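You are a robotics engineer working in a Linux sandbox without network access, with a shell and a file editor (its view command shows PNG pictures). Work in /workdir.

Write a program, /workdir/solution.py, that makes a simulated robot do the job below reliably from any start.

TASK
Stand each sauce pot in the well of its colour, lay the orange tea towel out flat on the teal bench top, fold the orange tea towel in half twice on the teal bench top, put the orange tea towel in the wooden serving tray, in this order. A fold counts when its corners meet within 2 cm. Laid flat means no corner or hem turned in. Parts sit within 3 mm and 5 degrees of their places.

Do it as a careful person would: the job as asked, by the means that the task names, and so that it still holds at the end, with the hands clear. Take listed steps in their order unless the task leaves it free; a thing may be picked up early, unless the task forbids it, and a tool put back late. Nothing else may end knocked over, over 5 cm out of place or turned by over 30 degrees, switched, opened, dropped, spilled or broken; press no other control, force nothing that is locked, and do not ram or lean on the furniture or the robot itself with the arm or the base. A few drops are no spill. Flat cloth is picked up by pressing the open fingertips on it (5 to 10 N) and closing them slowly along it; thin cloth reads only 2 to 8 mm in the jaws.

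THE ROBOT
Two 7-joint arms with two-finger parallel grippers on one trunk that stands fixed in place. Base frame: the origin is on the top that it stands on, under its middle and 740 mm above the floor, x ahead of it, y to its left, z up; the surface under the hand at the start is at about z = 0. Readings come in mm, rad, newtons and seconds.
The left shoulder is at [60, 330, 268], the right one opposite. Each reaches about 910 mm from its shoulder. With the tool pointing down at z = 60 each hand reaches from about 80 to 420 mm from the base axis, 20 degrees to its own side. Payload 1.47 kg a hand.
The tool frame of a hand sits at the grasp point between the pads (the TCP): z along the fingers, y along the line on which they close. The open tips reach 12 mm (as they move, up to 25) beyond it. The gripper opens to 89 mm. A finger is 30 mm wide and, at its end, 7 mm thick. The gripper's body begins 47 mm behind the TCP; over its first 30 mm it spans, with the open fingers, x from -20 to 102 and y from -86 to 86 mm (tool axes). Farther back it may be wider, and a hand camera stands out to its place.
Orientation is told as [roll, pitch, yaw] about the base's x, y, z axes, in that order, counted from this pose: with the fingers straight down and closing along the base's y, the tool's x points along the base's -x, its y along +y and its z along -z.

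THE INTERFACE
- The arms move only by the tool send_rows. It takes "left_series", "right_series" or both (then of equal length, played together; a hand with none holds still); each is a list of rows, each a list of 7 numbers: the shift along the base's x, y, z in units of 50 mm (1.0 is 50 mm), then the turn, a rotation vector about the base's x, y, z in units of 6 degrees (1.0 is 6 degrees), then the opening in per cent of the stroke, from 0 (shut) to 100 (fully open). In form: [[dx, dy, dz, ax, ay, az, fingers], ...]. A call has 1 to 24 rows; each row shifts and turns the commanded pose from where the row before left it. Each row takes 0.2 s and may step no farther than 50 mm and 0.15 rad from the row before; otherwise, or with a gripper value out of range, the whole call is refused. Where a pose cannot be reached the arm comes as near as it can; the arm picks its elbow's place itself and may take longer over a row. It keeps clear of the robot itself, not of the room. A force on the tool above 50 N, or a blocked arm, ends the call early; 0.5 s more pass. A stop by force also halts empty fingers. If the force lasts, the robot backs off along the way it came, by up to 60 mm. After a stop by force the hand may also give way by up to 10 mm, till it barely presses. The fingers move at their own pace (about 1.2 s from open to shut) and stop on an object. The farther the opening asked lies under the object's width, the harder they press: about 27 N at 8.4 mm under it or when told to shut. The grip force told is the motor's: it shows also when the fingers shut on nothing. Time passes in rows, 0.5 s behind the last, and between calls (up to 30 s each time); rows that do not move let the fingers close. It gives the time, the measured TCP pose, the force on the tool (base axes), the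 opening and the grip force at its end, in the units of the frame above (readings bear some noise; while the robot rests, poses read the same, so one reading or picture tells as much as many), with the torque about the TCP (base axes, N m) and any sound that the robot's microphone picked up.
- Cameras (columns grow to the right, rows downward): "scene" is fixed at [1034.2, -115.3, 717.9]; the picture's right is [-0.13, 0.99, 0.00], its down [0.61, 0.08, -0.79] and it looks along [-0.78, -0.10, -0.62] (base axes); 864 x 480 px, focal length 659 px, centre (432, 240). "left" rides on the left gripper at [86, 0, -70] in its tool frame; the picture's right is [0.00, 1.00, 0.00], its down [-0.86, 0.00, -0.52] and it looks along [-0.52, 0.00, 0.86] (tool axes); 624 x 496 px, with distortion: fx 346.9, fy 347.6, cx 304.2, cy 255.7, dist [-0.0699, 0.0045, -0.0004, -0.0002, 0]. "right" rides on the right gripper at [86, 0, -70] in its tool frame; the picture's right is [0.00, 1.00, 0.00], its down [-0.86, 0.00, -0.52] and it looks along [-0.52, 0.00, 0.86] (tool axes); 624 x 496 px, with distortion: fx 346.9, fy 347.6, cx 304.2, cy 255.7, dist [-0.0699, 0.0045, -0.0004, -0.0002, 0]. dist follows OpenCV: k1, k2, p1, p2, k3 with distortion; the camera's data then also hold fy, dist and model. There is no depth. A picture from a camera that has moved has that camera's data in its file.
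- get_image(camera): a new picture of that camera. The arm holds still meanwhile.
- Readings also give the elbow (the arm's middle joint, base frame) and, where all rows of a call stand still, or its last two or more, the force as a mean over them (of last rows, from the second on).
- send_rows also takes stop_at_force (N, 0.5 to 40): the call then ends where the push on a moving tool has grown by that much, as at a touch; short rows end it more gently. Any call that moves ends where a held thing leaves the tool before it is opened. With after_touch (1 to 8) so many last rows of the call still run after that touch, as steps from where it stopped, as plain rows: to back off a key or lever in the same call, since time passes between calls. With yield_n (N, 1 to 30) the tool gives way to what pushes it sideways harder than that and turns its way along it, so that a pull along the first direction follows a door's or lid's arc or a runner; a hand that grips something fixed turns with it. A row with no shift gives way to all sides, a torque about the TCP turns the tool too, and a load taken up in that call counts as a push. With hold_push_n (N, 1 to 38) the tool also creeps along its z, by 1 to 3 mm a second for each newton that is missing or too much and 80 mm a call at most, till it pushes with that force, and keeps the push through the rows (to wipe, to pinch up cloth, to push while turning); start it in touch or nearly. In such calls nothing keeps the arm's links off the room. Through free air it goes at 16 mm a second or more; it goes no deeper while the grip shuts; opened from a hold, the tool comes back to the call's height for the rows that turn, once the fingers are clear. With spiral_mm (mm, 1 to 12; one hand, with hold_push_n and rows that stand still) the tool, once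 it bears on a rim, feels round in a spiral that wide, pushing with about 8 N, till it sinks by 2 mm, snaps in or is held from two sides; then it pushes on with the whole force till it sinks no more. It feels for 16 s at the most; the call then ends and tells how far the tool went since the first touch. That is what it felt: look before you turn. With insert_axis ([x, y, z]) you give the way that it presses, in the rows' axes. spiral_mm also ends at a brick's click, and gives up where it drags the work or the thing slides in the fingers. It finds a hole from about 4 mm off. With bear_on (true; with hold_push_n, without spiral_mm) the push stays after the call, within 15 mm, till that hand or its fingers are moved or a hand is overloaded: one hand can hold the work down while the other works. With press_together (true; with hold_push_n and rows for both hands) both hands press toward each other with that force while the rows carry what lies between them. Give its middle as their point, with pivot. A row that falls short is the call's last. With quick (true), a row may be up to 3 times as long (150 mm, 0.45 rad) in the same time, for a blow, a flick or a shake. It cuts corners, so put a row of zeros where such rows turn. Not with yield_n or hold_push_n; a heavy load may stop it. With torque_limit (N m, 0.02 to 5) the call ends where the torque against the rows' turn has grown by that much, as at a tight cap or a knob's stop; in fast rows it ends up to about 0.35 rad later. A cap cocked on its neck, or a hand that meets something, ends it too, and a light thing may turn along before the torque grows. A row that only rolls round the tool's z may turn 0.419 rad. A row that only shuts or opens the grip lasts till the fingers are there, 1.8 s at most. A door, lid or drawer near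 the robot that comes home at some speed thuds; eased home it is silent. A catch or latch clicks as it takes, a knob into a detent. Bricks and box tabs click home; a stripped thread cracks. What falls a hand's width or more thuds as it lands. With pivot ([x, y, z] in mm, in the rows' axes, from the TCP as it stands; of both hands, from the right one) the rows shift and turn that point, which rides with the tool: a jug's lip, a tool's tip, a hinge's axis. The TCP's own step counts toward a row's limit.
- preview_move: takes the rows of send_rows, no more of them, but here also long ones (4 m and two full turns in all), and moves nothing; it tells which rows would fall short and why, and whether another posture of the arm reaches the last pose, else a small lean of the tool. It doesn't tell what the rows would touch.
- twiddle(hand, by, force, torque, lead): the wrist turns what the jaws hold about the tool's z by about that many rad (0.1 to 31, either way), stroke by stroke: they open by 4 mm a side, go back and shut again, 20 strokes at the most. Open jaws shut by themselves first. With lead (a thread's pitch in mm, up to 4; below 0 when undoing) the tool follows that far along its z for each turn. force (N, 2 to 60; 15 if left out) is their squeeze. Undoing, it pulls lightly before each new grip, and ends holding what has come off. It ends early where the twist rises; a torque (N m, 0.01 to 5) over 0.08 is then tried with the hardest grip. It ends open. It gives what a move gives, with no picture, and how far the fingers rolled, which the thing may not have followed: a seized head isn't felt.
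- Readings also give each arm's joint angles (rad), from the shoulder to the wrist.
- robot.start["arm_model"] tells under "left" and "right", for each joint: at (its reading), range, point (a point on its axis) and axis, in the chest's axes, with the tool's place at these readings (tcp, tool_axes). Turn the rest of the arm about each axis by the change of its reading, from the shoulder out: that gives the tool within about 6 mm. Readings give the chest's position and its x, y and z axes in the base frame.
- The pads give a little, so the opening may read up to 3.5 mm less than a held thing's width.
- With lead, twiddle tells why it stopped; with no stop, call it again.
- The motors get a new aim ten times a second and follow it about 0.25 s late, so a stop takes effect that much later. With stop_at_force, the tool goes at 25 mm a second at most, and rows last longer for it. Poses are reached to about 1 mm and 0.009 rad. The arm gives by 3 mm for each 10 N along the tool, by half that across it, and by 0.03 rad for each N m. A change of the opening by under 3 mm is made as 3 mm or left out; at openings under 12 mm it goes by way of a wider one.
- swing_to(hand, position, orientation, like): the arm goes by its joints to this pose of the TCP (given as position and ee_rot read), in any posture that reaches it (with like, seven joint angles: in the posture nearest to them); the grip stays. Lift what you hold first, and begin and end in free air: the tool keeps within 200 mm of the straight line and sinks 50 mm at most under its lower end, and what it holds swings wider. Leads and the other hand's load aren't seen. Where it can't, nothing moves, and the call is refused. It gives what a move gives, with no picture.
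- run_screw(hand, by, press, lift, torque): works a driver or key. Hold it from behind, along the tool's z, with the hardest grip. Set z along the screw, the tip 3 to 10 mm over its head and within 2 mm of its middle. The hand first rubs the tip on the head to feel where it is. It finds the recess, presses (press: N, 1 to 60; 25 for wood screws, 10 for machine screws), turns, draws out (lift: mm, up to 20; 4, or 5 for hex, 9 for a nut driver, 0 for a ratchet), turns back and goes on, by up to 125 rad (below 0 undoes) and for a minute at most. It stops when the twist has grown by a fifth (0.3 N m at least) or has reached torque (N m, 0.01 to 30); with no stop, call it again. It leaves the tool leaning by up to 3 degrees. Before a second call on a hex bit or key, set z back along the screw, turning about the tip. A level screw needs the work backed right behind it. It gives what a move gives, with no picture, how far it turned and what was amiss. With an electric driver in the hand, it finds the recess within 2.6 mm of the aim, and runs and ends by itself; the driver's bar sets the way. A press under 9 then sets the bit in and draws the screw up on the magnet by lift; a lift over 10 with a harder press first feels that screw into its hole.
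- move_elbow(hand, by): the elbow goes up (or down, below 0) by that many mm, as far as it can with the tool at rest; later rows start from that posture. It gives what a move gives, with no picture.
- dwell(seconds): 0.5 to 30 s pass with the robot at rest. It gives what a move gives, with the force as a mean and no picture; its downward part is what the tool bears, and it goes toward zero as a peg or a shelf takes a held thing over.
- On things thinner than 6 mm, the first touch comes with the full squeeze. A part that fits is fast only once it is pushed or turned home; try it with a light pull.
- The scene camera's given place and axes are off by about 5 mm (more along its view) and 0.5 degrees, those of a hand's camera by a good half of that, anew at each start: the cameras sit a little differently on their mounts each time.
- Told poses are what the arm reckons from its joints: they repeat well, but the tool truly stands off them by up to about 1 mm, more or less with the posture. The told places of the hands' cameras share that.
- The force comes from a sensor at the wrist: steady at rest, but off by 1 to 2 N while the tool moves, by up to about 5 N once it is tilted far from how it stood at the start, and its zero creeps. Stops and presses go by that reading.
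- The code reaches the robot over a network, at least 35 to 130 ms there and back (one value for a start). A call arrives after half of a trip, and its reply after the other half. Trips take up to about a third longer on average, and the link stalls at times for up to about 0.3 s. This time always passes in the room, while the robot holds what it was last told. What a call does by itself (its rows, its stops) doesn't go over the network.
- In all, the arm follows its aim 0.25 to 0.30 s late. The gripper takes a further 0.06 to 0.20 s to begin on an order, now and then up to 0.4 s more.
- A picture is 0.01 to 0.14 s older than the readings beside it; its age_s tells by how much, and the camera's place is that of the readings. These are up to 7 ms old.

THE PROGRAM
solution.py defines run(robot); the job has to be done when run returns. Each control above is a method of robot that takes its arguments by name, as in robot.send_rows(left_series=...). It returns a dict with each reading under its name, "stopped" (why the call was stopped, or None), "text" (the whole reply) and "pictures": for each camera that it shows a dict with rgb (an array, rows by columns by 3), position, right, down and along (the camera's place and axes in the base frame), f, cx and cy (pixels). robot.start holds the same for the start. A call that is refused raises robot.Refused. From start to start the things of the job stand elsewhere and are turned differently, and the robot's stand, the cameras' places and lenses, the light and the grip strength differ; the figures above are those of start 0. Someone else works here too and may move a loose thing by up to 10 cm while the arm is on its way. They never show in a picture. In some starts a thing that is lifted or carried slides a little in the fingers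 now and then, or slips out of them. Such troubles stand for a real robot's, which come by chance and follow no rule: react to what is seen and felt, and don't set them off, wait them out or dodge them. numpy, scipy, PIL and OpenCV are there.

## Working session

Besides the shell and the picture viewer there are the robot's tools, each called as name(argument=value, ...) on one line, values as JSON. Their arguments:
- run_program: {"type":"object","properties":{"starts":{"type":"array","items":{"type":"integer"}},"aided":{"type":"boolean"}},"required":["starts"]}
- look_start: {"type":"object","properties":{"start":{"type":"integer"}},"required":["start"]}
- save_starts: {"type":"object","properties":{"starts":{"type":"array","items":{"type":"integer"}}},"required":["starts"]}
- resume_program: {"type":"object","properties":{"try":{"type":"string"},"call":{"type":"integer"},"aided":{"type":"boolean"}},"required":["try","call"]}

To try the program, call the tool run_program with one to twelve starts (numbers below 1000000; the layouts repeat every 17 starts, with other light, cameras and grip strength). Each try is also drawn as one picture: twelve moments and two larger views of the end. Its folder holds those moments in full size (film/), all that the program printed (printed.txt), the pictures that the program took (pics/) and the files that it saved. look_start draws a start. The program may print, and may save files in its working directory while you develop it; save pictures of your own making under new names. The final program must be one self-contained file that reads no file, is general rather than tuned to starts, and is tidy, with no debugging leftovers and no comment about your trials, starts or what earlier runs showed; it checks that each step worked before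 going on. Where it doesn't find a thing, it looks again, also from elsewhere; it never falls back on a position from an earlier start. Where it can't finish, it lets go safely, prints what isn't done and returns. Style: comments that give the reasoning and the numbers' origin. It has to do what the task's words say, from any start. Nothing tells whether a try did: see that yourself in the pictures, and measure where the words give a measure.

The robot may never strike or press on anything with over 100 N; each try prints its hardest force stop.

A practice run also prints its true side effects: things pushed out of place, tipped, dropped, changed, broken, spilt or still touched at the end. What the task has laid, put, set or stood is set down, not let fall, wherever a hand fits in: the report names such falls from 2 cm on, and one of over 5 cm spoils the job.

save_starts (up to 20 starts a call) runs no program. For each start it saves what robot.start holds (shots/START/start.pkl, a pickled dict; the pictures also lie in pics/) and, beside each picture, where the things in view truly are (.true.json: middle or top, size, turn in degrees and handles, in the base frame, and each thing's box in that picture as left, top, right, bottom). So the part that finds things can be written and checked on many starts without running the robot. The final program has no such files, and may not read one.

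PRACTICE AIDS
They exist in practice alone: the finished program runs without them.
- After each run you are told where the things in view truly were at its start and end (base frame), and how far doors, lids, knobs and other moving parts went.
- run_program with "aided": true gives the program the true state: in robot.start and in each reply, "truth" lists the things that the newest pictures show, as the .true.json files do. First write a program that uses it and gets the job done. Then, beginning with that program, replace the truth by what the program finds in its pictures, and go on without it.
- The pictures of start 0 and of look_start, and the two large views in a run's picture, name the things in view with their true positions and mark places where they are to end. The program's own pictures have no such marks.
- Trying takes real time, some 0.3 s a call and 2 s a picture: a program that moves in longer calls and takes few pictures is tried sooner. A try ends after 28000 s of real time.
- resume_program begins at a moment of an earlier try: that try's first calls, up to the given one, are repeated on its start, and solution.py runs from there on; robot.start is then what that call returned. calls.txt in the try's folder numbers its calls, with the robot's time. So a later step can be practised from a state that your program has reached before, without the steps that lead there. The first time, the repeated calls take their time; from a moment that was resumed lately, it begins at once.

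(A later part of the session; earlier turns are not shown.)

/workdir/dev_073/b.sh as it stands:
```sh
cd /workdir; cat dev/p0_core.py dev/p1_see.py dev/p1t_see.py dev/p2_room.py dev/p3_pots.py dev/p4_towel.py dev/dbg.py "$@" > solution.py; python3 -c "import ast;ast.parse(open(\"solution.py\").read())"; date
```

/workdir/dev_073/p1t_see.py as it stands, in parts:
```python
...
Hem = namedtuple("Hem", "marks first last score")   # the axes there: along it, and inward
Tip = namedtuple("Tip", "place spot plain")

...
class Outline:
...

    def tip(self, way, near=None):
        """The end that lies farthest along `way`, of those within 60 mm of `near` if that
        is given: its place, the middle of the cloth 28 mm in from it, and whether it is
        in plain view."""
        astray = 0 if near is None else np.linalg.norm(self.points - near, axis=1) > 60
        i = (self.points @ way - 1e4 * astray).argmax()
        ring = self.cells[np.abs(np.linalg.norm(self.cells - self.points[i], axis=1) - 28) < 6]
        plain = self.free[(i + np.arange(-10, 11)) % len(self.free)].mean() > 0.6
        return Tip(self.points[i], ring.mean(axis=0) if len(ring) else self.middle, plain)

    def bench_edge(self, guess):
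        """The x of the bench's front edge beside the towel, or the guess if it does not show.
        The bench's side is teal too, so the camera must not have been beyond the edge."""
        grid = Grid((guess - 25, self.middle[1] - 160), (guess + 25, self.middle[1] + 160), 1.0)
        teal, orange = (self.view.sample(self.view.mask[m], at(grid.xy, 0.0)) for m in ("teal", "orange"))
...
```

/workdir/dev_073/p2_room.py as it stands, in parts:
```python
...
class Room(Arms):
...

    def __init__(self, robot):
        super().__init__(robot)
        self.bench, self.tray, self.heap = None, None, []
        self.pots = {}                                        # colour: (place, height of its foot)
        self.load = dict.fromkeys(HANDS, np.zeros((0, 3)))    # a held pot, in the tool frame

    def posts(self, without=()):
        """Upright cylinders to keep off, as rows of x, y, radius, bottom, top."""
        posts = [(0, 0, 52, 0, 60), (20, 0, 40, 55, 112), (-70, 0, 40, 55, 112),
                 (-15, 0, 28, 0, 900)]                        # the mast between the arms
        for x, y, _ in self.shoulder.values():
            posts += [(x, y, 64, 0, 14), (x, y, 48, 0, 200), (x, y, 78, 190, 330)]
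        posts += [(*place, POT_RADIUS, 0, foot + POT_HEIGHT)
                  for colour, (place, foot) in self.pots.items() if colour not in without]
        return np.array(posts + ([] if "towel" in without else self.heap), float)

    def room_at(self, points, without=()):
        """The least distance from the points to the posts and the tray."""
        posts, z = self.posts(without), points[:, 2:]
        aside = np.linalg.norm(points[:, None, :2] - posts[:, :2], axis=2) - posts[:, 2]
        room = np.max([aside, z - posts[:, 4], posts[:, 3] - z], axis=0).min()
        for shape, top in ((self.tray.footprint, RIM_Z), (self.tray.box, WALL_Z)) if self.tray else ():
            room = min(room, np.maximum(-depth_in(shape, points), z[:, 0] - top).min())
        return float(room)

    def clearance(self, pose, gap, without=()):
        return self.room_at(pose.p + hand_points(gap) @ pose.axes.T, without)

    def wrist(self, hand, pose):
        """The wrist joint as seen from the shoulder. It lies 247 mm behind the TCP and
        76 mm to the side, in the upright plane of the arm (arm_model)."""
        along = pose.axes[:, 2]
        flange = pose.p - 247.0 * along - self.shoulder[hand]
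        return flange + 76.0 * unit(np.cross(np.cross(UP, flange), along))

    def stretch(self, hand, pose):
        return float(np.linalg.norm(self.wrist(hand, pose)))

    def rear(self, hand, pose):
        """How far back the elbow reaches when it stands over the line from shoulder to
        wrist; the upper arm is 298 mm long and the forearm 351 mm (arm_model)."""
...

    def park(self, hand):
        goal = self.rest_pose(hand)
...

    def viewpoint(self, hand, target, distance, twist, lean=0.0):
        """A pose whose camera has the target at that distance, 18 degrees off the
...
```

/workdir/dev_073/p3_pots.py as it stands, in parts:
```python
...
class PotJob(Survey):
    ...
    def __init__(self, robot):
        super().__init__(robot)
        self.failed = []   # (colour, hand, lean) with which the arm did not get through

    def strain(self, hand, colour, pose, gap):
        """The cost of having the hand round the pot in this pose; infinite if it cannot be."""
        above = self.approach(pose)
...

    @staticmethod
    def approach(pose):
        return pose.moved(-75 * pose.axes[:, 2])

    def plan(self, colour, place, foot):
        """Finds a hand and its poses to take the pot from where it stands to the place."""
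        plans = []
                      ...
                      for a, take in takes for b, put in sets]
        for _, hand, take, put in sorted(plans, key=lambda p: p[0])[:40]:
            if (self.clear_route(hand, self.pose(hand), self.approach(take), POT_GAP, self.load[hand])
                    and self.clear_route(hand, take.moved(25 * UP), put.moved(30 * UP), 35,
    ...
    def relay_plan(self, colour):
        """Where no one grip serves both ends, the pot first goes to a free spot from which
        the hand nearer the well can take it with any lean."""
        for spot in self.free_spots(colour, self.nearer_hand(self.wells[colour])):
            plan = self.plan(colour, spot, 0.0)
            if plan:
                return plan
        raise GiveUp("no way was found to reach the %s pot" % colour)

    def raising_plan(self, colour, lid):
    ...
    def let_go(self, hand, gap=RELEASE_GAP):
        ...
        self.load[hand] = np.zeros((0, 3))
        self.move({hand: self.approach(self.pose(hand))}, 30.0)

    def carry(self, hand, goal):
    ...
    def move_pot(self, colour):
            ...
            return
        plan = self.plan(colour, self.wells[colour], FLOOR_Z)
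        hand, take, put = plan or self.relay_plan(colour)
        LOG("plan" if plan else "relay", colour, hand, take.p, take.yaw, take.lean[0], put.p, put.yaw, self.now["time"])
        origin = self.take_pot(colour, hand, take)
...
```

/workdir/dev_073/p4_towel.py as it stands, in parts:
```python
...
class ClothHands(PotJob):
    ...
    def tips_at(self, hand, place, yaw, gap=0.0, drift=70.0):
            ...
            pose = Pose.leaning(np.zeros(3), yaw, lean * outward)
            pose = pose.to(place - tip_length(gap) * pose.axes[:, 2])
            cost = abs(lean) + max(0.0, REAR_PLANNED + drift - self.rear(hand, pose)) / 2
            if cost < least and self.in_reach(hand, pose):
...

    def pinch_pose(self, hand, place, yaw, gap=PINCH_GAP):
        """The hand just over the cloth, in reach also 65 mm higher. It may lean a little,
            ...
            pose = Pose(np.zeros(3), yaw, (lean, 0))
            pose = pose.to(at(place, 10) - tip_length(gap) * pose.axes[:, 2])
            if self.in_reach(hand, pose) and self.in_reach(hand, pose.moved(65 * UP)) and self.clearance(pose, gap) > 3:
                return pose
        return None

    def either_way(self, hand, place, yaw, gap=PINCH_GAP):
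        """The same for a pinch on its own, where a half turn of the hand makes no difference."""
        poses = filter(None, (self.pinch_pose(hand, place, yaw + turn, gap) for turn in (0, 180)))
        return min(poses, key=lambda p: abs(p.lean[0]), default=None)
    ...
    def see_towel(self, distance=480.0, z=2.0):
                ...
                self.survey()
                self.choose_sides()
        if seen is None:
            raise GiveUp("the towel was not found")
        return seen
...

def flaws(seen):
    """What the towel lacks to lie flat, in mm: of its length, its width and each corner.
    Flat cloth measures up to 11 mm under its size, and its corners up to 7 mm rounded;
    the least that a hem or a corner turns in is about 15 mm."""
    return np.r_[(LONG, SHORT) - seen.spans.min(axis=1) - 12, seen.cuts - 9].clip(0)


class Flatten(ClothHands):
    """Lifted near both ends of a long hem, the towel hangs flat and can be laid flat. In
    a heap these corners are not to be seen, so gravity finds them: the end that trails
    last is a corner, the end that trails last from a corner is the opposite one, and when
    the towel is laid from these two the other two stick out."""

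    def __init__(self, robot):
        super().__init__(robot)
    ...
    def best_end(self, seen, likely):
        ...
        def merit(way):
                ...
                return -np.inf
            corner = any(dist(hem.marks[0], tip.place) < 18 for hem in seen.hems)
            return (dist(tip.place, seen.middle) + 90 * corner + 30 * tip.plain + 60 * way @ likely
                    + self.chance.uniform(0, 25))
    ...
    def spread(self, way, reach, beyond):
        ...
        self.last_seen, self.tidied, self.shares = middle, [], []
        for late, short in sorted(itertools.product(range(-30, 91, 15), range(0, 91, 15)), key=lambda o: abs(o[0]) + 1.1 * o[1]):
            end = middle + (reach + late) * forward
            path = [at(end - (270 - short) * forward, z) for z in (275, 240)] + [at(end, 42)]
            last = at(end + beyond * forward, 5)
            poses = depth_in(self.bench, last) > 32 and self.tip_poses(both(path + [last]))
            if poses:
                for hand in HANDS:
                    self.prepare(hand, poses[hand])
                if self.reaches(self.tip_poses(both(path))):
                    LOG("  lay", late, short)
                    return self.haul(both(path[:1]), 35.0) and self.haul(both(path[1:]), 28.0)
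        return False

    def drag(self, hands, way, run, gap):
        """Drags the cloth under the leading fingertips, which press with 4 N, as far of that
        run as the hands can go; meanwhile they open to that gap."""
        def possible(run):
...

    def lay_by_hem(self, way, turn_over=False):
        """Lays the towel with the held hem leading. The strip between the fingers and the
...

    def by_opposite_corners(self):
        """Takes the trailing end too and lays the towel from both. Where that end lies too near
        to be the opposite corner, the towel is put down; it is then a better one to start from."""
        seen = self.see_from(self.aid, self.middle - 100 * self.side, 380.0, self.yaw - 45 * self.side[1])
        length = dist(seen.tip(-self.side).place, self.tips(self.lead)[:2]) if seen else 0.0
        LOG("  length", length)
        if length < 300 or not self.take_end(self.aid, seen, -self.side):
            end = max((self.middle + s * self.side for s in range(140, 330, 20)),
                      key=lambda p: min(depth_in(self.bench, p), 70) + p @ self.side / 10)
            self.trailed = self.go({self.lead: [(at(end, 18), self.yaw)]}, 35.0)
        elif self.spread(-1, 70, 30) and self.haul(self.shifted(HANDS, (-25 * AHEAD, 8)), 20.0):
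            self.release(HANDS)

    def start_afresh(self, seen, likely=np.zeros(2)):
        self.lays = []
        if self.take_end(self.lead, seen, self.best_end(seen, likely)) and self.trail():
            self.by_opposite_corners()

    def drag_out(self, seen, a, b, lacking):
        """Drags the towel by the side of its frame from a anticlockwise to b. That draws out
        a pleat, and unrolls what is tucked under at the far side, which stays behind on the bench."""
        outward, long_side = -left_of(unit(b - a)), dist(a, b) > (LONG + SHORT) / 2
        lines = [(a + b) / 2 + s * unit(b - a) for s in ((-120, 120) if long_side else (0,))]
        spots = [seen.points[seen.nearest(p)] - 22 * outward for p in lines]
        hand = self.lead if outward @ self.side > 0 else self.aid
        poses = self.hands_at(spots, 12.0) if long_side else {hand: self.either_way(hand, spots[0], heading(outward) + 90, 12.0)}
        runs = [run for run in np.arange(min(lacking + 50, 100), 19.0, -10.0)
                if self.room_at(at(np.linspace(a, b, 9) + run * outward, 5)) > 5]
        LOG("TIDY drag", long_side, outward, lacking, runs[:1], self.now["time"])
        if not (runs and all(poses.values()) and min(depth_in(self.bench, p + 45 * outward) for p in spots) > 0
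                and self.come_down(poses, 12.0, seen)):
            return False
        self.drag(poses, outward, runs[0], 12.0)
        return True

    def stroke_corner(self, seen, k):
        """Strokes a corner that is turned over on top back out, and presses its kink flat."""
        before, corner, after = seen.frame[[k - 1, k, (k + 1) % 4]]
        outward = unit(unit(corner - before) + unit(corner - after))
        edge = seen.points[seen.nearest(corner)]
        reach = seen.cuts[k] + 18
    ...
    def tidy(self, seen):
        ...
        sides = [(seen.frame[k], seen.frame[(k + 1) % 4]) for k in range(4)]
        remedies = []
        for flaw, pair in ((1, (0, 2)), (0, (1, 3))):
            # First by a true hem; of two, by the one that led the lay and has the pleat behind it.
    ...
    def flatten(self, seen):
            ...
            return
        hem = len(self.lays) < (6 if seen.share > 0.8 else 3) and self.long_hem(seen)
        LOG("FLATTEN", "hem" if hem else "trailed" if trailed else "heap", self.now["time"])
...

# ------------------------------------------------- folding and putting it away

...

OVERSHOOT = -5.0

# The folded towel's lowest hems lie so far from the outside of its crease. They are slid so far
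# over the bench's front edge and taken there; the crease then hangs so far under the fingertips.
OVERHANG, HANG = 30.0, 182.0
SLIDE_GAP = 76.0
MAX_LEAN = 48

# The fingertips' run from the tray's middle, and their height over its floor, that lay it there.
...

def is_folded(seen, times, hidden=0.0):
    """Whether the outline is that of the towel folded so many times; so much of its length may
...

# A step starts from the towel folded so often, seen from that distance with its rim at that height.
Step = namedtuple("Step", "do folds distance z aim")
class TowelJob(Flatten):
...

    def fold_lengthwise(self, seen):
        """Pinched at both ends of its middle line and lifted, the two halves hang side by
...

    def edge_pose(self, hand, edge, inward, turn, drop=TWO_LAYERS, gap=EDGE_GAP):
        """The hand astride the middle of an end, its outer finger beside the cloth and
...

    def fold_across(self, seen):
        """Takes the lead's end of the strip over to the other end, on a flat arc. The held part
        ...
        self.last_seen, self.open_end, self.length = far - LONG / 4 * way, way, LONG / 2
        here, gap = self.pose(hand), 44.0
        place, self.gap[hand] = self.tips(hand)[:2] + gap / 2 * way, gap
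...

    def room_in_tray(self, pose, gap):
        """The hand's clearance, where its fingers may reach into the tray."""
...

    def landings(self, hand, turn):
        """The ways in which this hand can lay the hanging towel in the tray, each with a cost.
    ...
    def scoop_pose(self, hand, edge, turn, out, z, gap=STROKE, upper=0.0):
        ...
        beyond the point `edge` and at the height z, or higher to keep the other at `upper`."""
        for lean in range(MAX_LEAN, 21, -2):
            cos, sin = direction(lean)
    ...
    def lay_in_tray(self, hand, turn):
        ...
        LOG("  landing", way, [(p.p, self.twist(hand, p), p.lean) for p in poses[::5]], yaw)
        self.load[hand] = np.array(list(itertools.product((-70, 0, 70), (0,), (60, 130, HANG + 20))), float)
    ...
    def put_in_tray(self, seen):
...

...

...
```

```bash
cd /workdir/dev; cat > ed1.py <<'EOF'
import re
def sub(path, old, new, n=1):
    s = open(path).read()
    assert s.count(old) == n, (path, s.count(old), old[:60])
    open(path, 'w').write(s.replace(old, new))
def between(path, a, b, new):
    s = open(path).read()
    i = s.index(a); j = s.index(b, i)
    open(path, 'w').write(s[:i] + new + s[j:])
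EOF
cat > ed2.py <<'EOF'
from ed1 import *
R, P, T, S = 'p2_room.py', 'p3_pots.py', 'p4_towel.py', 'p1t_see.py'
between(R, '    def park(self, hand):', '    def viewpoint(', '''    def rise(self, hand):
        """Takes the hand up and nearer to upright, as far as the arm can; tells whether it moved."""
        here, gap = self.pose(hand), self.gap[hand]
        outward = at(direction(self.bearing(hand, here.p)), 0)
        need = min(self.clearance(here, gap, ("towel",)) - 1, 10.0)
        for up, out, part in itertools.product((120, 50), (0, -50, 50), (1.0, 0.5, 0.0)):
            pose = Pose(here.p + up * UP + out * outward, here.yaw, part * here.lean)
            if (all(self.clearance(p, gap, ("towel",)) > need for p in self.along(hand, here, [pose]))
                    and self.stretch(hand, pose) < 640 and self.reaches({hand: pose}) and not self.move({hand: pose})):
                return True
        return False

    def park(self, hand):
        """Where there is no route the hand rises first. It swings by the joints only from
        high up, since a swing may sink by 50 mm and stray by 200."""
        goal = self.rest_pose(hand)
        for _ in range(5):
            if (self.off(hand, goal) < 15 or self.travel(hand, goal)
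                    or self.pose(hand).p[2] > 220 and self.swing(hand, goal) or not self.rise(hand)):
                return

''')
sub(P, '''        self.move({hand: self.approach(self.pose(hand))}, 30.0)
''', '''        back = self.approach(self.pose(hand))
        if self.move({hand: back}, 30.0) or self.off(hand, back) > 15:
            self.rise(hand)
''')
sub(P, '''    def plan(self, colour, place, foot):
        """Finds a hand and its poses to take the pot from where it stands to the place."""''',
'''    def plan(self, colour, place, foot, most=np.inf):
        """Finds a hand and its poses to take the pot from where it stands to the place, at a
        cost of no more than `most`."""''')
sub(P, '''        for _, hand, take, put in sorted(plans, key=lambda p: p[0])[:40]:
            if (self.clear_route(''', '''        for cost, hand, take, put in sorted(plans, key=lambda p: p[0])[:40]:
            if (cost <= most and self.clear_route(''')
sub(P, '''        """Where no one grip serves both ends, the pot''', '''        """Where no one grip serves both ends well, the pot''')
sub(P, '''            plan = self.plan(colour, spot, 0.0)
            if plan:
                return plan
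        raise GiveUp("no way was found to reach the %s pot" % colour)
''', '''            plan = self.plan(colour, spot, 0.0)
            if plan:
                return plan
        return None
''')
sub(P, '''        plan = self.plan(colour, self.wells[colour], FLOOR_Z)
        hand, take, put = plan or self.relay_plan(colour)
''', '''        # An easy move costs 3 to 8. One that strains the arm is tried only after a relay.
        plan = self.plan(colour, self.wells[colour], FLOOR_Z, np.inf if colour in self.relayed else 10.0)
        relay = None if plan else self.relay_plan(colour)
        plan = None if relay else plan or self.plan(colour, self.wells[colour], FLOOR_Z)
        if not (plan or relay):
            raise GiveUp("no way was found to reach the %s pot" % colour)
        hand, take, put = plan or relay
        if relay:
            self.relayed.add(colour)
''')
sub(P, '''did not get through

''', '''did not get through
        self.relayed = set()

''')
between(S, '    def tip(self, way', '    def bench_edge(', '''    def tip(self, way, near=None):
        """The end that lies farthest along `way`, of those within 60 mm of `near` if that is
        given. It is pinched in the middle of the cloth 28 mm in. But a true corner that lies
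        flat is pinched well inside its hems, which takes no other layer and kinks no edge."""
        astray = 0 if near is None else np.linalg.norm(self.points - near, axis=1) > 60
        i = (self.points @ way - 1e4 * astray).argmax()
        plain = self.free[(i + np.arange(-10, 11)) % len(self.free)].mean() > 0.6
        for hem in self.hems:
            if dist(hem.marks[0], self.points[i]) < 18:
                return Tip(self.points[i], hem.marks[0] + (42.0, 42.0) @ hem.first, plain, True)
        ring = self.cells[np.abs(np.linalg.norm(self.cells - self.points[i], axis=1) - 28) < 6]
        return Tip(self.points[i], ring.mean(axis=0) if len(ring) else self.middle, plain, False)

''')
sub(S, 'Tip = namedtuple("Tip", "place spot plain")', 'Tip = namedtuple("Tip", "place spot plain corner")   # where to pinch it; in plain view; a true corner')
sub(T, '''            corner = any(dist(hem.marks[0], tip.place) < 18 for hem in seen.hems)
            return (dist(tip.place, seen.middle) + 90 * corner +''', '''            return (dist(tip.place, seen.middle) + 90 * tip.corner +''')
sub(T, '''            pose = pose.to(place - tip_length(gap) * pose.axes[:, 2])
            cost = abs(lean) + max''', '''            # Near the bench, a leaning hand rises till its lowest corner is clear.
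            low = min(place[2], 6.0) + np.abs(np.sin(np.radians(pose.lean))) @ (15, gap / 2 + 7)
            pose = pose.to(at(place, max(place[2], low)) - tip_length(gap) * pose.axes[:, 2])
            cost = abs(lean) + max''')
between(T, 'def flaws(seen):', 'class Flatten', '''def flaws(seen):
    """What the towel lacks to lie flat, in mm: of its length, its width and each corner.
    Flat cloth measures up to 11 mm under its size, more on a single line where a hem has a
    kink, and its corners up to 9 mm rounded; the least that turns in is about 15 mm."""
    narrowest = np.sort(seen.spans, axis=1)[:, :2] + (22, 12)
    return np.r_[(LONG, SHORT) - narrowest.min(axis=1), seen.cuts - 10].clip(0)


def overhang(seen):
    """How far the towel has to move to lie well on the bench."""
    return max(0.0, 8 - depth_in(seen.region, seen.frame).min())


''')
between(T, '        for late, short in sorted(', '    def drag(self', '''        for late, short in sorted(itertools.product(range(-30, 91, 15), range(0, 91, 15)), key=lambda o: abs(o[0]) + 1.1 * o[1]):
            end = middle + (reach + late) * forward
            path = [at(end - (270 - short) * forward, z) for z in (275, 240)] + [at(end, 42)]
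            last = at(end + beyond * forward, 5)
            hanging = np.linspace(path[1] - at(LONG / 2 * self.side, 0), path[1] + at(LONG / 2 * self.side, 0), 21)
            poses = depth_in(self.bench, last) > 32 and self.room_at(hanging) > -15 and self.tip_poses(both(path + [last]))
            # Two hands that lean toward each other meet at their wrists.
            if poses and all(dist(*(p.p - 247 * p.axes[:, 2] for p in pair)) > 195 for pair in zip(*poses.values())):
                for hand in HANDS:
                    self.prepare(hand, poses[hand])
                if self.reaches(self.tip_poses(both(path))):
                    LOG("  lay", late, short)
                    return self.haul(both(path[:1]), 35.0) and self.haul(both(path[1:]), 28.0)
        return False

''')
between(T, '    def lay_by_hem(self', '    @staticmethod\n    def hem_spots', '''    def touchdown(self, hand, forward, back):
        """Way points that set a held hem down. The strip between the fingers and the hem hangs
        in front, so the fingers point forward as they land, as far as the arm allows; what they
        lack in that they make up by going backward. None if the hand cannot press there."""
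        place = self.tips(hand)[:2]
        stance = self.pinch_pose(hand, place + 45 * forward, self.yaw)
        for tilt in (35, 25, 15, 0) if stance else ():
            low = place - (back + 0.3 * (35 - tilt)) * forward
            way = [dipped(stance, p, 0.0, forward, dip) for p, dip in ((at(place, 42), -tilt), (at(low, 7), -tilt), (at(low, 8), 7))]
            if tilt == 0 or all(self.in_reach(hand, p) and self.rear(hand, p) > REAR_PLANNED + 15 and self.clearance(p, 0.0) > 8 for p in way) and self.reaches({hand: way}):
                LOG("  tilt", hand, tilt, back)
                return way
        return None

    def lay_by_hem(self, way):
        """Lays the towel with the held hem leading. The hands open with the front finger on the
        cloth, which undoes the pinch, and drag on till all is taut again."""
        self.lays.append(way)
        forward = way * AHEAD
        if not self.spread(way, 25, 60):
            return
        back = 12.0 * (int(self.now["time"] * 10) % 2)
        ways = {h: self.touchdown(h, forward, back) for h in HANDS}
        if not all(ways.values()):
            self.go(self.shifted(HANDS, (0.0, 7)), 14.0)
            self.release(HANDS, 45 * forward)
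        elif not self.move(ways, 12.0):
            DEBUG_LOOK(self, self.lead)
            self.drag(HANDS, forward, 70.0, 50.0)

    def turn_over(self, way):
        """Dragged with the held hem trailing, the towel lands on its other face. The strip beyond
        the fingers then lies turned over on top, and is stroked out."""
        self.lays.append(way)
        forward = way * AHEAD
        if self.spread(way, 80, 30) and self.go(self.shifted(HANDS, (0.0, 7)), 14.0):
            self.release(HANDS)
            self.gap = dict.fromkeys(HANDS, 12.0)
            if self.go(self.shifted(HANDS, (-62 * forward, 50))):
                self.go(self.shifted(HANDS, (0.0, 5.5), (77 * forward, 5.5)), 12.0)
            self.release(HANDS)

''')
between(T, '    def by_opposite_corners(self', '    def start_afresh', '''    def by_opposite_corners(self):
        """Takes the trailing end too and lays the towel from both. Where that end lies too near
        to be the opposite corner, the towel is put down; it is then a better one to start from."""
        seen = self.see_from(self.aid, self.middle - 100 * self.side, 380.0, self.yaw - 45 * self.side[1])
        length = dist(seen.tip(-self.side).place, self.tips(self.lead)[:2]) if seen else 0.0
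        LOG("  length", length)
        if length < 300 or not self.take_end(self.aid, seen, -self.side):
            end = max((self.middle + s * self.side for s in range(140, 330, 20)),
                      key=lambda p: min(depth_in(self.bench, p), 70) + p @ self.side / 10)
            self.trailed = self.go({self.lead: [(at(end, 18), self.yaw)]}, 35.0)
            return
        for way in (-1, 1):
            if not (self.spread(way, 70, 30) and self.haul(self.shifted(HANDS, (25 * way * AHEAD, 8)), 20.0)):
                return
            self.release([self.lead])
            seen = self.see_from(self.lead, self.middle + 50 * self.side, 420.0)
            if seen is None or seen.share > 0.63 or not self.has_cloth(self.aid):
                return
            # The towel lies folded from corner to corner. Where the upper flap's long hem leads
            # to the lead's end, it covers the one that is wanted, and the towel is laid the other way.
            held = self.tips(self.aid)[:2]
            covered = any(len(hem.marks) >= 5 and hem.first[0] @ self.side > 0.3 and 200 < dist(hem.marks[0], held) < 310
                          for hem in seen.hems)
            LOG("KEEP", way, covered, held, [(hem.marks[0], len(hem.marks)) for hem in seen.hems], self.now["time"])
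            if way > 0 or not covered:
                self.by_next_corner(seen, way)
                return
            if not self.take_end(self.lead, seen, self.side):
                return

    def by_next_corner(self, seen, laid):
        """The aid keeps its corner while the lead takes the other one of the same long hem. That
        sticks out, 230 mm behind the line from corner to corner, on the lead's side."""
        held, tip = self.tips(self.aid)[:2], seen.tip(unit(0.7 * self.side - laid * AHEAD))
        inner = tip.place + 55 * unit(tip.spot - tip.place)
        spot = inner if not tip.corner and seen.depth(inner) > 28 else tip.spot
        LOG("  next", tip, dist(tip.place, held), laid * (held - tip.place) @ AHEAD)
        if (320 < dist(tip.place, held) < 430 and laid * (held - tip.place) @ AHEAD > 100
                and self.pinch({self.lead: self.pinch_pose(self.lead, spot, heading(held - spot))})):
            LOG("FLATTEN", "next", self.now["time"])
            self.lay_by_hem(-laid)

''')
sub(T, '''        remedies = []
        for flaw, pair in''', '''        nearest = min(range(4), key=lambda k: depth_in(self.bench, np.mean(sides[k], axis=0)))
        remedies = [(self.drag_out, *sides[nearest - 2], overhang(seen))] if overhang(seen) else []
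        for flaw, pair in''')
between(T, '        hem = len(self.lays) <', '# ------------------------------------------------- folding', '''        hem = len(self.lays) < (6 if seen.share > 0.7 else 3) and self.long_hem(seen)
        LOG("FLATTEN", "hem" if hem else "trailed" if trailed else "heap", self.now["time"])
        lacking = flaws(seen)
        if not hem:
            self.start_afresh(seen, -self.side * trailed)
        elif not self.pinch(hem[0], seen):
            self.lays.append(hem[1])
        elif not lacking[:2].any() and 0 < lacking.max() <= 12:
            # A corner's tip that stroking did not mend is kinked under; on the other face it is on top.
            LOG("  turnover")
            self.turn_over(-hem[1])
        else:
            self.lay_by_hem(hem[1])


''')
sub(T, '''OVERSHOOT = -5.0

''', '')
sub(T, '''SLIDE_GAP = 76.0
MAX_LEAN = 48
''', '''SLIDE_GAP = 76.0
''')
sub(T, 'range(MAX_LEAN, 21, -2)', 'range(48, 21, -2)')
between(T, 'def is_folded(seen', '# A step starts from', '')
between(T, '    def fold_lengthwise(self', '    def edge_pose(', '''    def __init__(self, robot):
        super().__init__(robot)
        self.open_end = AHEAD      # the direction from the second crease to the hems
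        self.length = LONG / 2     # and how far apart they are
        self.front = None          # the x of the bench's front edge
        self.refolds = 0

    def open_corner(self, seen):
        """The folded towel's corner where the cloth's four corners lie, and the directions
        of its long and its short side from there."""
        out = seen.axis(self.open_end)
        axes = np.array([out, self.side[1] * left_of(out)])
        return seen.box[0] + seen.box[2] @ axes / 2, -axes

    def is_folded(self, seen, times, in_tray=False):
        """Whether the outline is that of the towel folded so many times. Where two corners miss
        each other by 20 mm, a side grows by half of that, or an end by all of it."""
        if times == 0:
            return not (flaws(seen).any() or overhang(seen))
        size, hanging = np.array([LONG / times, SHORT / 2]), times == 2 and not in_tray and overhang(seen) > 0
        # Against wood, the pale stripes on the creases do not show; nor do hems past the bench's edge.
        hidden = np.array((18.0, 6.0) if in_tray else (OVERHANG + 15, 0.0) if hanging else (0.0, 0.0))
        lacking = size - hidden - seen.spans.min(axis=1)
        if np.any(seen.spans.max(axis=1) > size + (14, 12)) or lacking.max() > 20 or seen.cuts.max() > 20:
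            return False
        if times == 1:
            return True
        # The stripes tell how far the top layer's corner stays behind; they read 3 to 8 mm too much.
        corner, axes = self.open_corner(seen)
        behind = axes @ (seen.weave(corner, *axes, range(-6, 7, 3), 16, ((13, 100), (9, 90)))[1] - corner) - (3, 6)
        worst = max(lacking.max(), seen.cuts.max(), 0 if hanging else behind.max())
        LOG("  packet", lacking, behind, seen.cuts.max(), seen.face())
        # Lower layers are hidden, so the first folds must keep well within the 20 mm.
        return (worst < 14 and seen.face() > 0.77) or (self.refolds > 1 and worst < 17 and seen.face() > 0.7)

    def strip_paths(self, place, half):
        """Ways for the two hands, `half` either side of their middle, to lay the hanging towel as a strip
        round that place, the best first. It hangs 135 mm. Lowered past the bench's edge and drawn
        back over it, no corner can land tucked under."""
        crease = place[0] - 67
        shapes = [[(self.front + out, 185), (self.front + out, 85), (self.front - 60, 70), (crease, 7)] for out in (50, 32)]
        for shape in shapes + [[(crease + 170, 185), (crease + 150, 125), (crease, 7)]]:
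            swept = Grid((crease, place[1] - LONG / 2), (shape[0][0], place[1] + LONG / 2 + 1), 20.0).xy.reshape(-1, 2)
            paths = {h: [(at((x, place[1]) + sign * half * self.side, z), self.yaw) for x, z in shape]
                     for h, sign in ((self.aid, -1), (self.lead, 1))}
            if self.room_at(at(swept, 5)) > 15 and all(self.tips_at(h, *point) for h in paths for point in paths[h]):
                yield paths

    def strip_place(self):
        """Where the strip is easiest to lay and to fold again, also if it lands 15 mm off."""
        def cost(place):
            paths = next(self.strip_paths(place, LONG / 2 - 18), None)
            if paths is None or depth_in(self.bench, rectangle(place, 0, np.array([SHORT / 2, LONG]))).min() < 20:
                return np.inf
            ends = [(place + off + LONG / 2 * self.side, place + off - LONG / 2 * self.side) for off in (0, -15 * (AHEAD + self.side))]
            folds = [min((plan[0] for plan in self.fold_plans(*pair)), default=100) for pair in ends]
            leans = [np.linalg.norm(self.tips_at(h, *path[-1]).lean) for h, path in paths.items()]
            return sum(folds) + sum(leans) / 5 + dist(place, self.middle) / 30 + 8 * (len(paths[self.lead]) < 4)

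        places = self.middle + Grid((-20, -60), (81, 61), 20.0).xy[:, ::2].reshape(-1, 2)
        best = min(places, key=cost)
        LOG("  strip", best, cost(best), self.now["time"])
        return best

    def fold_lengthwise(self, seen):
        """Pinched at both ends of its middle line and lifted, the two halves hang side by
        side, and they stay so when the towel is laid down with a drag."""
        middle, _, size = seen.box
        along, poses, place = seen.axis(self.side), {}, self.strip_place()
        for hand, sign in ((self.aid, -1), (self.lead, 1)):
            rim = seen.points[(seen.points - middle) @ along * sign > size[0] / 2 - 60]
            across = (rim - middle) @ left_of(along)
            spot = middle + sign * (size[0] / 2 - 18) * along + (across.min() + across.max()) / 2 * left_of(along)
            poses[hand] = self.pinch_pose(hand, spot, heading(-along))
        if not (self.pinch(poses, seen) and self.lift(HANDS, 185.0, 25.0)):
            return False
        self.last_seen = place
        for paths in self.strip_paths(place, dist(*(self.tips(h)[:2] for h in HANDS)) / 2):
            poses = self.tip_poses(paths)
            if poses and self.reaches(poses):
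                LOG("  comb", [p for p, _ in paths[self.lead]])
                if not (self.haul({h: path[:1] for h, path in paths.items()}, 25.0)
                        and self.haul({h: path[1:] for h, path in paths.items()}, 18.0)):
                    return False
                self.release(HANDS, -45 * AHEAD, 32.0)
                return True
        return False

''')
between(T, '    def fold_across(self', '        here, gap = self.pose(hand), 44.0', '''    def fold_plans(self, edge, far):
        """The ways to take the strip's end from `edge` over to `far` on a flat arc: the cost, the
        hand, its pose at the start and its way points. The held part stands up in the fingers,
        so they stop that much short, and 10 mm more for the cloth that the crease takes."""
        way, held = unit(far - edge), EDGE_GAP - BESIDE
        start, end = edge + held * way, far - (held + 10) * way
        radius = dist(start, end) / 2
        arc = [at(start + radius * (1 - x) * way, 10 + 0.75 * radius * z) for x, z in direction(np.arange(20.0, 181.0, 20.0))]
        for hand, turn in itertools.product(HANDS, (90, -90)):
            take = self.edge_pose(hand, edge, way, turn)
            poses = [take and self.tips_at(hand, p, take.yaw, drift=10.0) for p in arc + [at(far + 15 * way, 10)]]
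            if all(p and self.clearance(p, 44.0) > 8 for p in poses):
                strain = np.mean([np.linalg.norm(p.lean) + abs(self.twist(hand, p)) / 20 for p in poses])
                yield strain + np.linalg.norm(take.lean), hand, take, poses[:-1]

    def fold_across(self, seen):
        """Takes the lead's end of the strip over to the other end. The fingers let go of the
        held part, and the rear one strokes it out."""
        way = seen.axis(-self.side)
        edge, far, held = seen.end(-way), seen.end(way), EDGE_GAP - BESIDE
        plan = min(self.fold_plans(edge, far), key=lambda plan: plan[0], default=None)
        LOG("FOLD", plan and plan[:2], edge, far, self.now["time"])
        if plan is None:
            return False
        _, hand, take, poses = plan
        self.stand_off(other(hand))
        if not (self.come_down({hand: take}, EDGE_GAP, seen) and self.pinch_edge(hand, way)) or self.move({hand: poses[:3]}, 25.0):
            return False
        LOG("  lifted", self.opening(hand))
        # Two layers that are neatly doubled read 4 to 5 mm, a bunch over 10. That is put back.
        if not 1.2 < self.opening(hand) < 7.5:
            self.move({hand: poses[1::-1] + [take.to(at(edge + held * way, 9 + tip_length(0.0)))]}, 25.0)
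            self.release([hand], -60 * way)
            return False
        if self.move({hand: poses[3:]}, 25.0):
            return False
        DEBUG_LOOK(self, hand)
        self.last_seen, self.open_end, self.length = far - LONG / 4 * way, way, LONG / 2
''')
sub(T, '''        self.load[hand] = np.array(list(itertools.product((-70''', '''        self.open_end = way
        self.load[hand] = np.array(list(itertools.product((-70''')
sub(T, '''        self.heap, self.front = [], self.bench[:, 0].max() - 5
''', '''        self.heap = []
''')
sub(T, 'if not is_folded(seen, 2, OVERHANG + 10):', 'if not self.is_folded(seen, 2):')
between(T, '    def take_from_tray(self', '    def do_towel', '''    def take_from_tray(self, seen):
        """Lifts a towel that did not land well back onto the bench: by its top layer, near the
        corner, so that it unfolds."""
        corner, axes = self.open_corner(seen)
        spot = min(seen.cells, key=lambda p: dist(p, corner + 50 * axes.sum(axis=0)) + dist(p, self.tray.middle) / 3)
        for hand, twist in itertools.product((self.lead, self.aid), (0, 45, -45, 90, -90)):
            low = self.either_way(hand, spot, self.bearing(hand, spot) + 180 + twist, floor=FLOOR_Z + 6)
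            if low is None:
                continue
            self.gap[hand] = PINCH_GAP
            self.park(other(hand))
            if not self.travel(hand, low.moved(90 * UP)):
                continue
            self.move({hand: low}, 6.0, stop_at_force=6.0)
            if self.close_on([hand]):
                self.last_seen = self.middle - 60 * self.side
                for z in (520.0, 470.0, 420.0):
                    goal = self.tips_at(hand, at(self.last_seen, z), self.bearing(hand, self.last_seen) + 180)
                    if goal and self.lift([hand], z) and self.travel(hand, goal):
                        self.go(self.shifted([hand], (80 * self.side, 200), (140 * self.side, 40)), 30.0)
                        break
            return

''')
sub(T, '''    def pinch_pose(self, hand, place, yaw, gap=PINCH_GAP):''', '''    def pinch_pose(self, hand, place, yaw, gap=PINCH_GAP, floor=0.0):''')
sub(T, '''            pose = pose.to(at(place, 10) - tip_length(gap) * pose.axes[:, 2])
            if self.in_reach(hand, pose) and self.in_reach(hand, pose.moved(65 * UP)) and self.clearance(pose, gap) > 3:
''', '''            pose = pose.to(at(place, floor + 10) - tip_length(gap) * pose.axes[:, 2])
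            room = self.room_in_tray(pose, gap) if floor else self.clearance(pose, gap)
            if self.in_reach(hand, pose) and self.in_reach(hand, pose.moved(65 * UP)) and room > 3:
''')
sub(T, '''    def either_way(self, hand, place, yaw, gap=PINCH_GAP):''', '''    def either_way(self, hand, place, yaw, gap=PINCH_GAP, floor=0.0):''')
sub(T, '(self.pinch_pose(hand, place, yaw + turn, gap) for turn in (0, 180))', '(self.pinch_pose(hand, place, yaw + turn, gap, floor) for turn in (0, 180))')
s = open(T).read()
i = s.index('    def room_in_tray('); j = s.index('    def landings(')
fn = s[i:j]; open(T, 'w').write(s[:i] + s[j:])
sub(R, '    def wrist(self, hand, pose):', fn + '    def wrist(self, hand, pose):')
sub(T, '''        self.choose_sides()
        steps = [''', '''        self.choose_sides()
        self.front = self.bench[:, 0].max() - 5
        steps = [''')
sub(T, 'if seen and is_folded(seen, 2):', 'if seen and self.is_folded(seen, 2, in_tray=True):')
sub(T, '''                    self.take_from_tray(seen)
                stage, done = 0, True
''', '''                    self.take_from_tray(seen)
                    self.drop_all()
                stage, done, self.refolds = 0, True, self.refolds + 1
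''')
sub(T, '''            stage = next((n for n in (stage + done, stage) if n and is_folded(seen, steps[n].folds)), 0)
''', '''            wanted = stage + done
            stage = next((n for n in (wanted, stage) if n and self.is_folded(seen, steps[n].folds)), 0)
            self.refolds += wanted == 3 and stage == 0
''')
EOF
python3 ed2.py && cd .. && sh dev/b.sh dev/e5.py && cat dev/e5.py && (OMP_NUM_THREADS=1 M=a FLAT=1 timeout 500 python3 dev/mock.py 4 > /tmp/ma.txt 2>&1 & OMP_NUM_THREADS=1 M=b timeout 500 python3 dev/mock.py 5 > /tmp/mb.txt 2>&1; wait; cat /tmp/ma.txt /tmp/mb.txt; cut -c1-200 /tmp/mocka/log.txt | head -60)
```

```text
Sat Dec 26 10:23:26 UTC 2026
def run(robot):
    def skip(j):
        j.pots = {}; j.well_colours = list(COLOURS)
        global is_folded
        real = is_folded
        is_folded = lambda seen, n: seen.share > (0.72, .3, .1)[n] and seen.share < (2, .72, .4)[n]
    main(robot, Dbg.survey, skip, Dbg.do_towel)
Traceback (most recent call last):
  File "/workdir/solution.py", line 2823, in main
    for s in steps: s(j)
                    ~^^^
  File "/workdir/solution.py", line 2833, in skip
    real = is_folded
           ^^^^^^^^^
NameError: name 'is_folded' is not defined

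4 t=16 18 swings 2 rear -113 0; NameError: name 'is_folded' is not defined; done 15.8 5.54;  [575.8, 720.6, 477.3, 818.4]
Traceback (most recent call last):
  File "/workdir/solution.py", line 2823, in main
    for s in steps: s(j)
                    ~^^^
  File "/workdir/solution.py", line 2833, in skip
    real = is_folded
           ^^^^^^^^^
NameError: name 'is_folded' is not defined

5 t=16 18 swings 2 rear -113 0; NameError: name 'is_folded' is not defined; done 15.8 4.88;  [508.2, 306.7, 513.3, 103.9]
survey 10.4 [[-132,-744],[532,-744],[544,-732],[544,532],[532,544],[-132,544],[-144,532],[-144,-732]] ([312,-3] 61) ((360 -333 211 0 40) (360 -333 117 0 90)) ((red ([253,-401] 0)) (white ([192,-552] 0
Traceback (most recent call last):
  File "/workdir/solution.py", line 2823, in main
    for s in steps: s(j)
                    ~^^^
  File "/workdir/solution.py", line 2833, in skip
    real = is_folded
           ^^^^^^^^^
NameError: name 'is_folded' is not defined

done 15.8 5.54
```

```bash
cd /workdir; cat > dev/e5.py <<'EOF'
def run(robot):
    def skip(j):
        j.pots = {}; j.well_colours = list(COLOURS)
        real = j.is_folded
        def fake(seen, n, in_tray=False):
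            real(seen, n, in_tray)
            return seen.share > (0.72, .3, .1)[n] and seen.share < (2, .72, .4)[n]
        j.is_folded = fake
        j.stand_pots = lambda: None
        global T_LIMIT
        T_LIMIT = 300
    main(robot, Dbg.survey, skip, Dbg.do_towel)
EOF
sh dev/b.sh dev/e5.py && (OMP_NUM_THREADS=1 M=a FLAT=1 timeout 500 python3 dev/mock.py 4 > /tmp/ma.txt 2>&1 & OMP_NUM_THREADS=1 M=b timeout 500 python3 dev/mock.py 5 > /tmp/mb.txt 2>&1; wait; cat /tmp/ma.txt /tmp/mb.txt; cut -c1-200 /tmp/mocka/log.txt | head -60;  cut -c1-160 /tmp/mockb/log.txt | head -70)
```

```text
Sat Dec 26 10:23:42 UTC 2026
GIVEUP time
4 t=332 267 swings 4 rear -145 0; GIVEUP time; done 332 42.9;  [575.8, 720.6, 477.3, 818.4]
GIVEUP time
5 t=362 288 swings 3 rear -136 0; GIVEUP time; done 362 36.3;  [508.2, 306.7, 513.3, 103.9]
survey 10.4 [[-132,-744],[532,-744],[544,-732],[544,532],[532,544],[-132,544],[-144,532],[-144,-732]] ([312,-3] 61) ((360 -333 211 0 40) (360 -333 117 0 90)) ((red ([253,-401] 0)) (white ([192,-552] 0
area 1 [381,-399] 34.8 24.3
  pic #9 right t 12.4 (0.998 ([351,-340] 89.9 [402,289]) [394,281] [401,287] [2.3,2.3,7.9,1.4] 0.881) {[[216,-539,1],[494,-539,1],[216,-141,1],[494,-141,1]]}
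STATE 1 12.4 0.103
  strip [381,-419] 5.24 12.4
   no come_down ((left None) (right [355,-523,34]))
  pic #10 right t 13.2 (0.999 ([351,-340] 90 [402,290]) [396,282] [402,285] [3.3,2.2,8.4,2.5] 0.881) {[[216,-539,1],[494,-539,1],[216,-141,1],[494,-141,1]]}
STATE 1 13.2 0.102
  strip [381,-419] 5.24 13.2
   no come_down ((left None) (right [355,-523,34]))
  pic #11 right t 13.2 (0.999 ([351,-340] 90 [402,290]) [396,282] [402,285] [3.3,2.2,8.4,2.5] 0.881) {[[216,-539,1],[494,-539,1],[216,-141,1],[494,-141,1]]}
STATE 1 13.2 0.102
  strip [381,-419] 5.24 13.2
   no come_down ((left None) (right [355,-523,34]))
  pic #12 right t 13.2 (0.999 ([351,-340] 90 [402,290]) [396,282] [402,285] [3.3,2.2,8.4,2.5] 0.881) {[[216,-539,1],[494,-539,1],[216,-141,1],[494,-141,1]]}
STATE 1 13.2 0.102
  pic #13 right t 17.4 (0.749 ([355,-343] 90 [406,282]) [219,58] [399,280] [2,7,9,559] 0.559) {[[216,-539,1],[494,-539,1],[216,-141,1],[494,-141,1]]}
  end right ([219,-140] [235,-159] True False) ([218,-141] [235,-159] True False)
  pinch ((right [235,-159,10] 312 6)) 23.4
  pic #14 left t 40.6 (0.0845 ([382,-451] 91.9 [206,76]) [170,29] [193,73] [23,158,114,31] 0.893) {[[377,-594,106],[383,-506,1],[394,-393,1],[376,-347,1]]}
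  length 246
  pic #15 right t 49 (0.133 ([384,-505] 91.7 [316,77]) [295,31] [315,76] [32,146,113,392] 1) {[[374,-650,1],[383,-506,1],[394,-393,1],[376,-347,1]]}
STATE 0 49 
FLATTEN trailed 49
  pic #16 right t 52.4 (0.129 ([384,-505] 91.9 [315,75]) [295,30] [314,73] [32,157,120,74716] 1) {[[374,-650,1],[383,-506,1],[394,-393,1],[376,-347,1]]}
  end right ([378,-348] [386,-372] True False) ([377,-347] [385,-372] True False)
  pinch ((right [385,-372,10] 290 6)) 58.6
  pic #17 left t 74 (0.0631 ([381,-467] 83.5 [225,56]) [151,20] [174,47] [384,115,32,23] 0.813) {[[377,-347,1],[375,-422,1],[373,-513,1],[384,-590,47]]}
  length 240
  pic #18 right t 82.4 (0.113 ([385,-510] 87 [307,66]) [248,20] [274,59] [166,63,27,98] 1) {[[376,-350,1],[375,-423,1],[374,-516,1],[392,-586,1]]}
STATE 0 82.4 
FLATTEN trailed 82.4
  pic #19 right t 85.2 (0.109 ([385,-510] 86.7 [301,64]) [244,19] [265,57] [299,65,26,100] 1) {[[376,-350,1],[375,-423,1],[374,-516,1],[392,-586,1]]}
  end right ([375,-355] [373,-383] True False) ([375,-358] [374,-386] True False)
  pinch ((right [374,-386,10] 268 6)) 91.4
  pic #20 left t 107 (0.129 ([383,-423] 88.4 [303,72]) [231,31] [285,68] [272,327,225,16] 0.849) {[[382,-594,127],[375,-486,1],[375,-333,1],[363,-284,1]]}
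  length 323
  pic #21 left t 109 (0.0488 ([377,-347] 84.1 [136,50]) [133,29] [133,50] [1828,345,111,2264] 0.878) {[[382,-594,127],[375,-491,1],[375,-343,1],[363,-284,1]]}
  end left ([377,-271] [377,-298] True False) ([377,-278] [376,-305] True False)
  pinch ((left [376,-305,10] 89.2 6)) 115
  span 414 -1 (6 6) 119
  lay 0 0
  pic #22 right t 131 (0.571 ([377,-450] 82.4 [438,242]) [99.9,59.2] [421,227] [1.3,7.1,47.6,81.9] 0.981) {[[335,-665,1],[452,-535,1],[501,-387,1],[331,-222,1]]}
KEEP -1 False [286,-244] () 131
  next ([450,-537] [426,-530] True False) 336 164
  pinch ((right [397,-523,10] 112 6)) 137
FLATTEN next 138
  span 314 1 (6 6) 141
  lay 45 60
  tilt left 35 12
  tilt right 35 12
  drag 35
  pic #23 right t 161 (0.396 ([356,-406] 87.3 [345,198]) [176,82] [339,171] [25.1,72.7,10.5,31.5] 0.977) {[[422,-543,1],[282,-481,1],[305,-310,1],[413,-236,1]]}
STATE 0 161 
FLATTEN heap 161
  pic #24 right t 162 (0.393 ([356,-406] 87.6 [344,196]) [176,80] [340,169] [28.4,73.3,9.9,29.3] 0.979) {[[422,-543,1],[282,-481,1],[305,-310,1],[413,-236,1]]}
  end right ([445,-245] [430,-262] True False) ([450,-249] [430,-262] True False)
  pinch ((right [430,-262,10] 214 6)) 169
  pic #25 left t 183 (0.0468 ([382,-475] 89.4 [174,51]) [152,23] [153,49] [79,24,287,81] 0.807) {[[384,-385,1],[373,-499,1],[373,-437,1],[389,-586,4]]}
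  length 206
survey 10.4 [[-180,-496],[480,-492],[492,-480],[496,768],[480,792],[-168,796],[-184,792],[-196,780],[-196,-480]] ([299,389] 266) ((390 -138 104 0 40) (390 -138 
area 1 [344,-196] 89.1 60.1
  pic #9 right t 11.6 (0.161 ([385,-144] 83.4 [203,102]) [183,96] [185,101] [15.0,11.7,14.3,13.5] 1) {[[400,-118,1],[382,-104,1],[388,-184,1],[370,-170,1]]}
STATE 0 11.6 
FLATTEN heap 11.6
  pic #10 right t 15.6 (0.157 ([385,-144] 83.6 [202,99]) [181,94] [183,99] [17.5,11.8,24.5,13.7] 1) {[[400,-118,1],[382,-104,1],[388,-184,1],[370,-170,1]]}
  end right ([330,-239] [346,-220] True False) ([332,-240] [347,-220] True False)
  pinch ((right [347,-220,10] 51.8 3)) 21.8
  pic #11 left t 37 (0.0439 ([344,-273] 88.3 [147,48]) [121,29] [121,46] [600,407,617,115] 0.793) {[[341,-296,1],[362,-198,1],[330,-383,2],[332,-271,1]]}
  length 192
  pic #12 right t 45.4 (0.0984 ([344,-315] 90 [231,67]) [206,33] [225,66] [473,136,498,160] 1) {[[341,-296,1],[362,-199,1],[327,-374,1],[332,-271,1]]}
  pic #13 right t 46.4 (0.0994 ([341,-316] 93.5 [229,68]) [196,34] [212,66] [329,151,244,141] 1) {[[341,-296,1],[362,-199,1],[327,-374,1],[332,-271,1]]}
STATE 0 46.4 
FLATTEN trailed 46.4
  pic #14 right t 48.8 (0.0953 ([342,-316] 92 [228,65]) [201,35] [215,65] [391,181,253,211] 1) {[[341,-296,1],[362,-199,1],[327,-374,1],[332,-271,1]]}
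  end right ([362,-200] [353,-226] True False) ([361,-201] [353,-227] True False)
  pinch ((right [353,-227,10] 253 3)) 55
  pic #15 left t 71.4 (0.0926 ([344,-205] 86.3 [311,55]) [261,12] [283,46] [5.9,1.1,30.5,41.7] 0.878) {[[322,-303,1],[348,-385,130],[357,-44,1],[346,-131,1]]}
  length 341
  pic #16 left t 73.2 (0.0289 ([342,-135] 89.3 [111,41]) [90.9,18.6] [90.9,37.5] [290,100,1284,23] 0.858) {[[322,-312,1],[348,-385,130],[358,-53,1],[347,-142,1]
  end left ([360,-50] [358,-79] True False) ([360,-80] [352,-107] True False)
  pinch ((left [352,-107,10] 73.4 3)) 79.2
  span 409 -1 (3 3) 83.2
  lay 0 0
  pic #17 right t 96 (0.578 ([318,-234] 104 [416,238]) [130,83] [394,216] [1.3,2.6,5.8,30.4] 1) {[[475,-372,1],[279,-432,1],[324,-20,1],[413,-122,1]]}
KEEP -1 False [249,-41] () 96
  next ([474,-371] [450,-362] True False) 400 225
  pinch ((right [423,-351,10] 119 3)) 102
FLATTEN next 103
  span 351 1 (3 3) 106
  lay 30 75
  tilt left 35 0
  tilt right 15 0
  drag 55
  pic #18 right t 125 (0.594 ([314,-200] 85.5 [387,193]) [372,160] [385,189] [8.4,4.2,10.6,16.0] 0.984) {[[381,-373,1],[232,-369,1],[371,-33,1],[238,-3,1]]}
STATE 0 125 
FLATTEN heap 125
  pic #19 right t 126 (0.587 ([314,-199] 85.5 [386,192]) [373,158] [385,187] [9.0,3.5,11.7,14.8] 0.982) {[[381,-373,1],[232,-369,1],[371,-33,1],[238,-3,1]]}
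  end right ([423,-26] [401,-39] True False) ([422,-25] [401,-39] True False)
  pinch ((right [401,-39,10] 212 3)) 133
  pic #20 left t 146 (0.139 ([343,-210] 88.5 [320,79]) [250,29] [298,68] [758,3,15,7] 0.838) {[[335,-95,1],[319,-57,1],[339,-411,146],[330,-279,1]]}
  length 341
  pic #21 left t 147 (0.0637 ([341,-143] 87.8 [177,68]) [142,25] [168,67] [270,388,18,404] 0.825) {[[335,-101,1],[319,-57,1],[341,-411,147],[332,-282,1]]}
  end left ([332,-50] [347,-73] True False) ([332,-54] [348,-76] True False)
  pinch ((left [348,-76,10] 127 3)) 153
  span 427 -1 (3 3) 157
  lay 0 0
  pic #22 right t 170 (0.557 ([360,-241] 90.3 [460,225]) [83.2,55.6] [443,212] [2.6,9.8,22.3,1.2] 1) {[[423,-107,1],[324,-11,1],[274,-470,1],[473,-377,1]]}
KEEP -1 False [249,-39] () 170
  next ([472,-377] [449,-367] True False) 405 223
  pinch ((right [422,-354,10] 119 3)) 176
FLATTEN next 177
  span 377 1 (3 3) 180
   swivel left 14.1 0.0336 1.68e-07
  lay 30 60
  tilt left 35 12
  tilt right 15 12
  drag 65
  pic #23 right t 201 (0.579 ([308,-210] 85.8 [403,183]) [388,161] [399,176] [15.7,0.2,6.8,5.2] 0.982) {[[251,-6,1],[359,-32,1],[224,-381,1],[344,-398,1]]}
STATE 0 201 
FLATTEN heap 201
  pic #24 right t 204 (0.572 ([307,-210] 85.5 [402,181]) [386,159] [397,174] [14.6,2.1,6.6,3.0] 0.981) {[[251,-6,1],[359,-32,1],[224,-381,1],[344,-398,1]]}
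  end right ([353,-416] [351,-393] True False) ([352,-415] [351,-393] True False)
  pinch ((right [351,-393,10] 93.5 3)) 210
  pic #25 left t 226 (0.131 ([339,-196] 89.4 [332,64]) [280,28] [309,55] [20,380,194,16] 0.874) {[[326,-28,1],[321,-123,1],[340,-258,1],[326,-398,146]]}
  length 362
  pic #26 left t 227 (0.0493 ([340,-103] 93.8 [131,55]) [121,34] [127,54] [417,475,198,767] 0.863) {[[326,-36,1],[321,-131,1],[340,-264,1],[325,-397,146]]}
  end left ([329,-29] [333,-55] True False) ([328,-38] [333,-64] True False)
  pinch ((left [333,-65,10] 101 3)) 233
  span 444 -1 (3 3) 237
```

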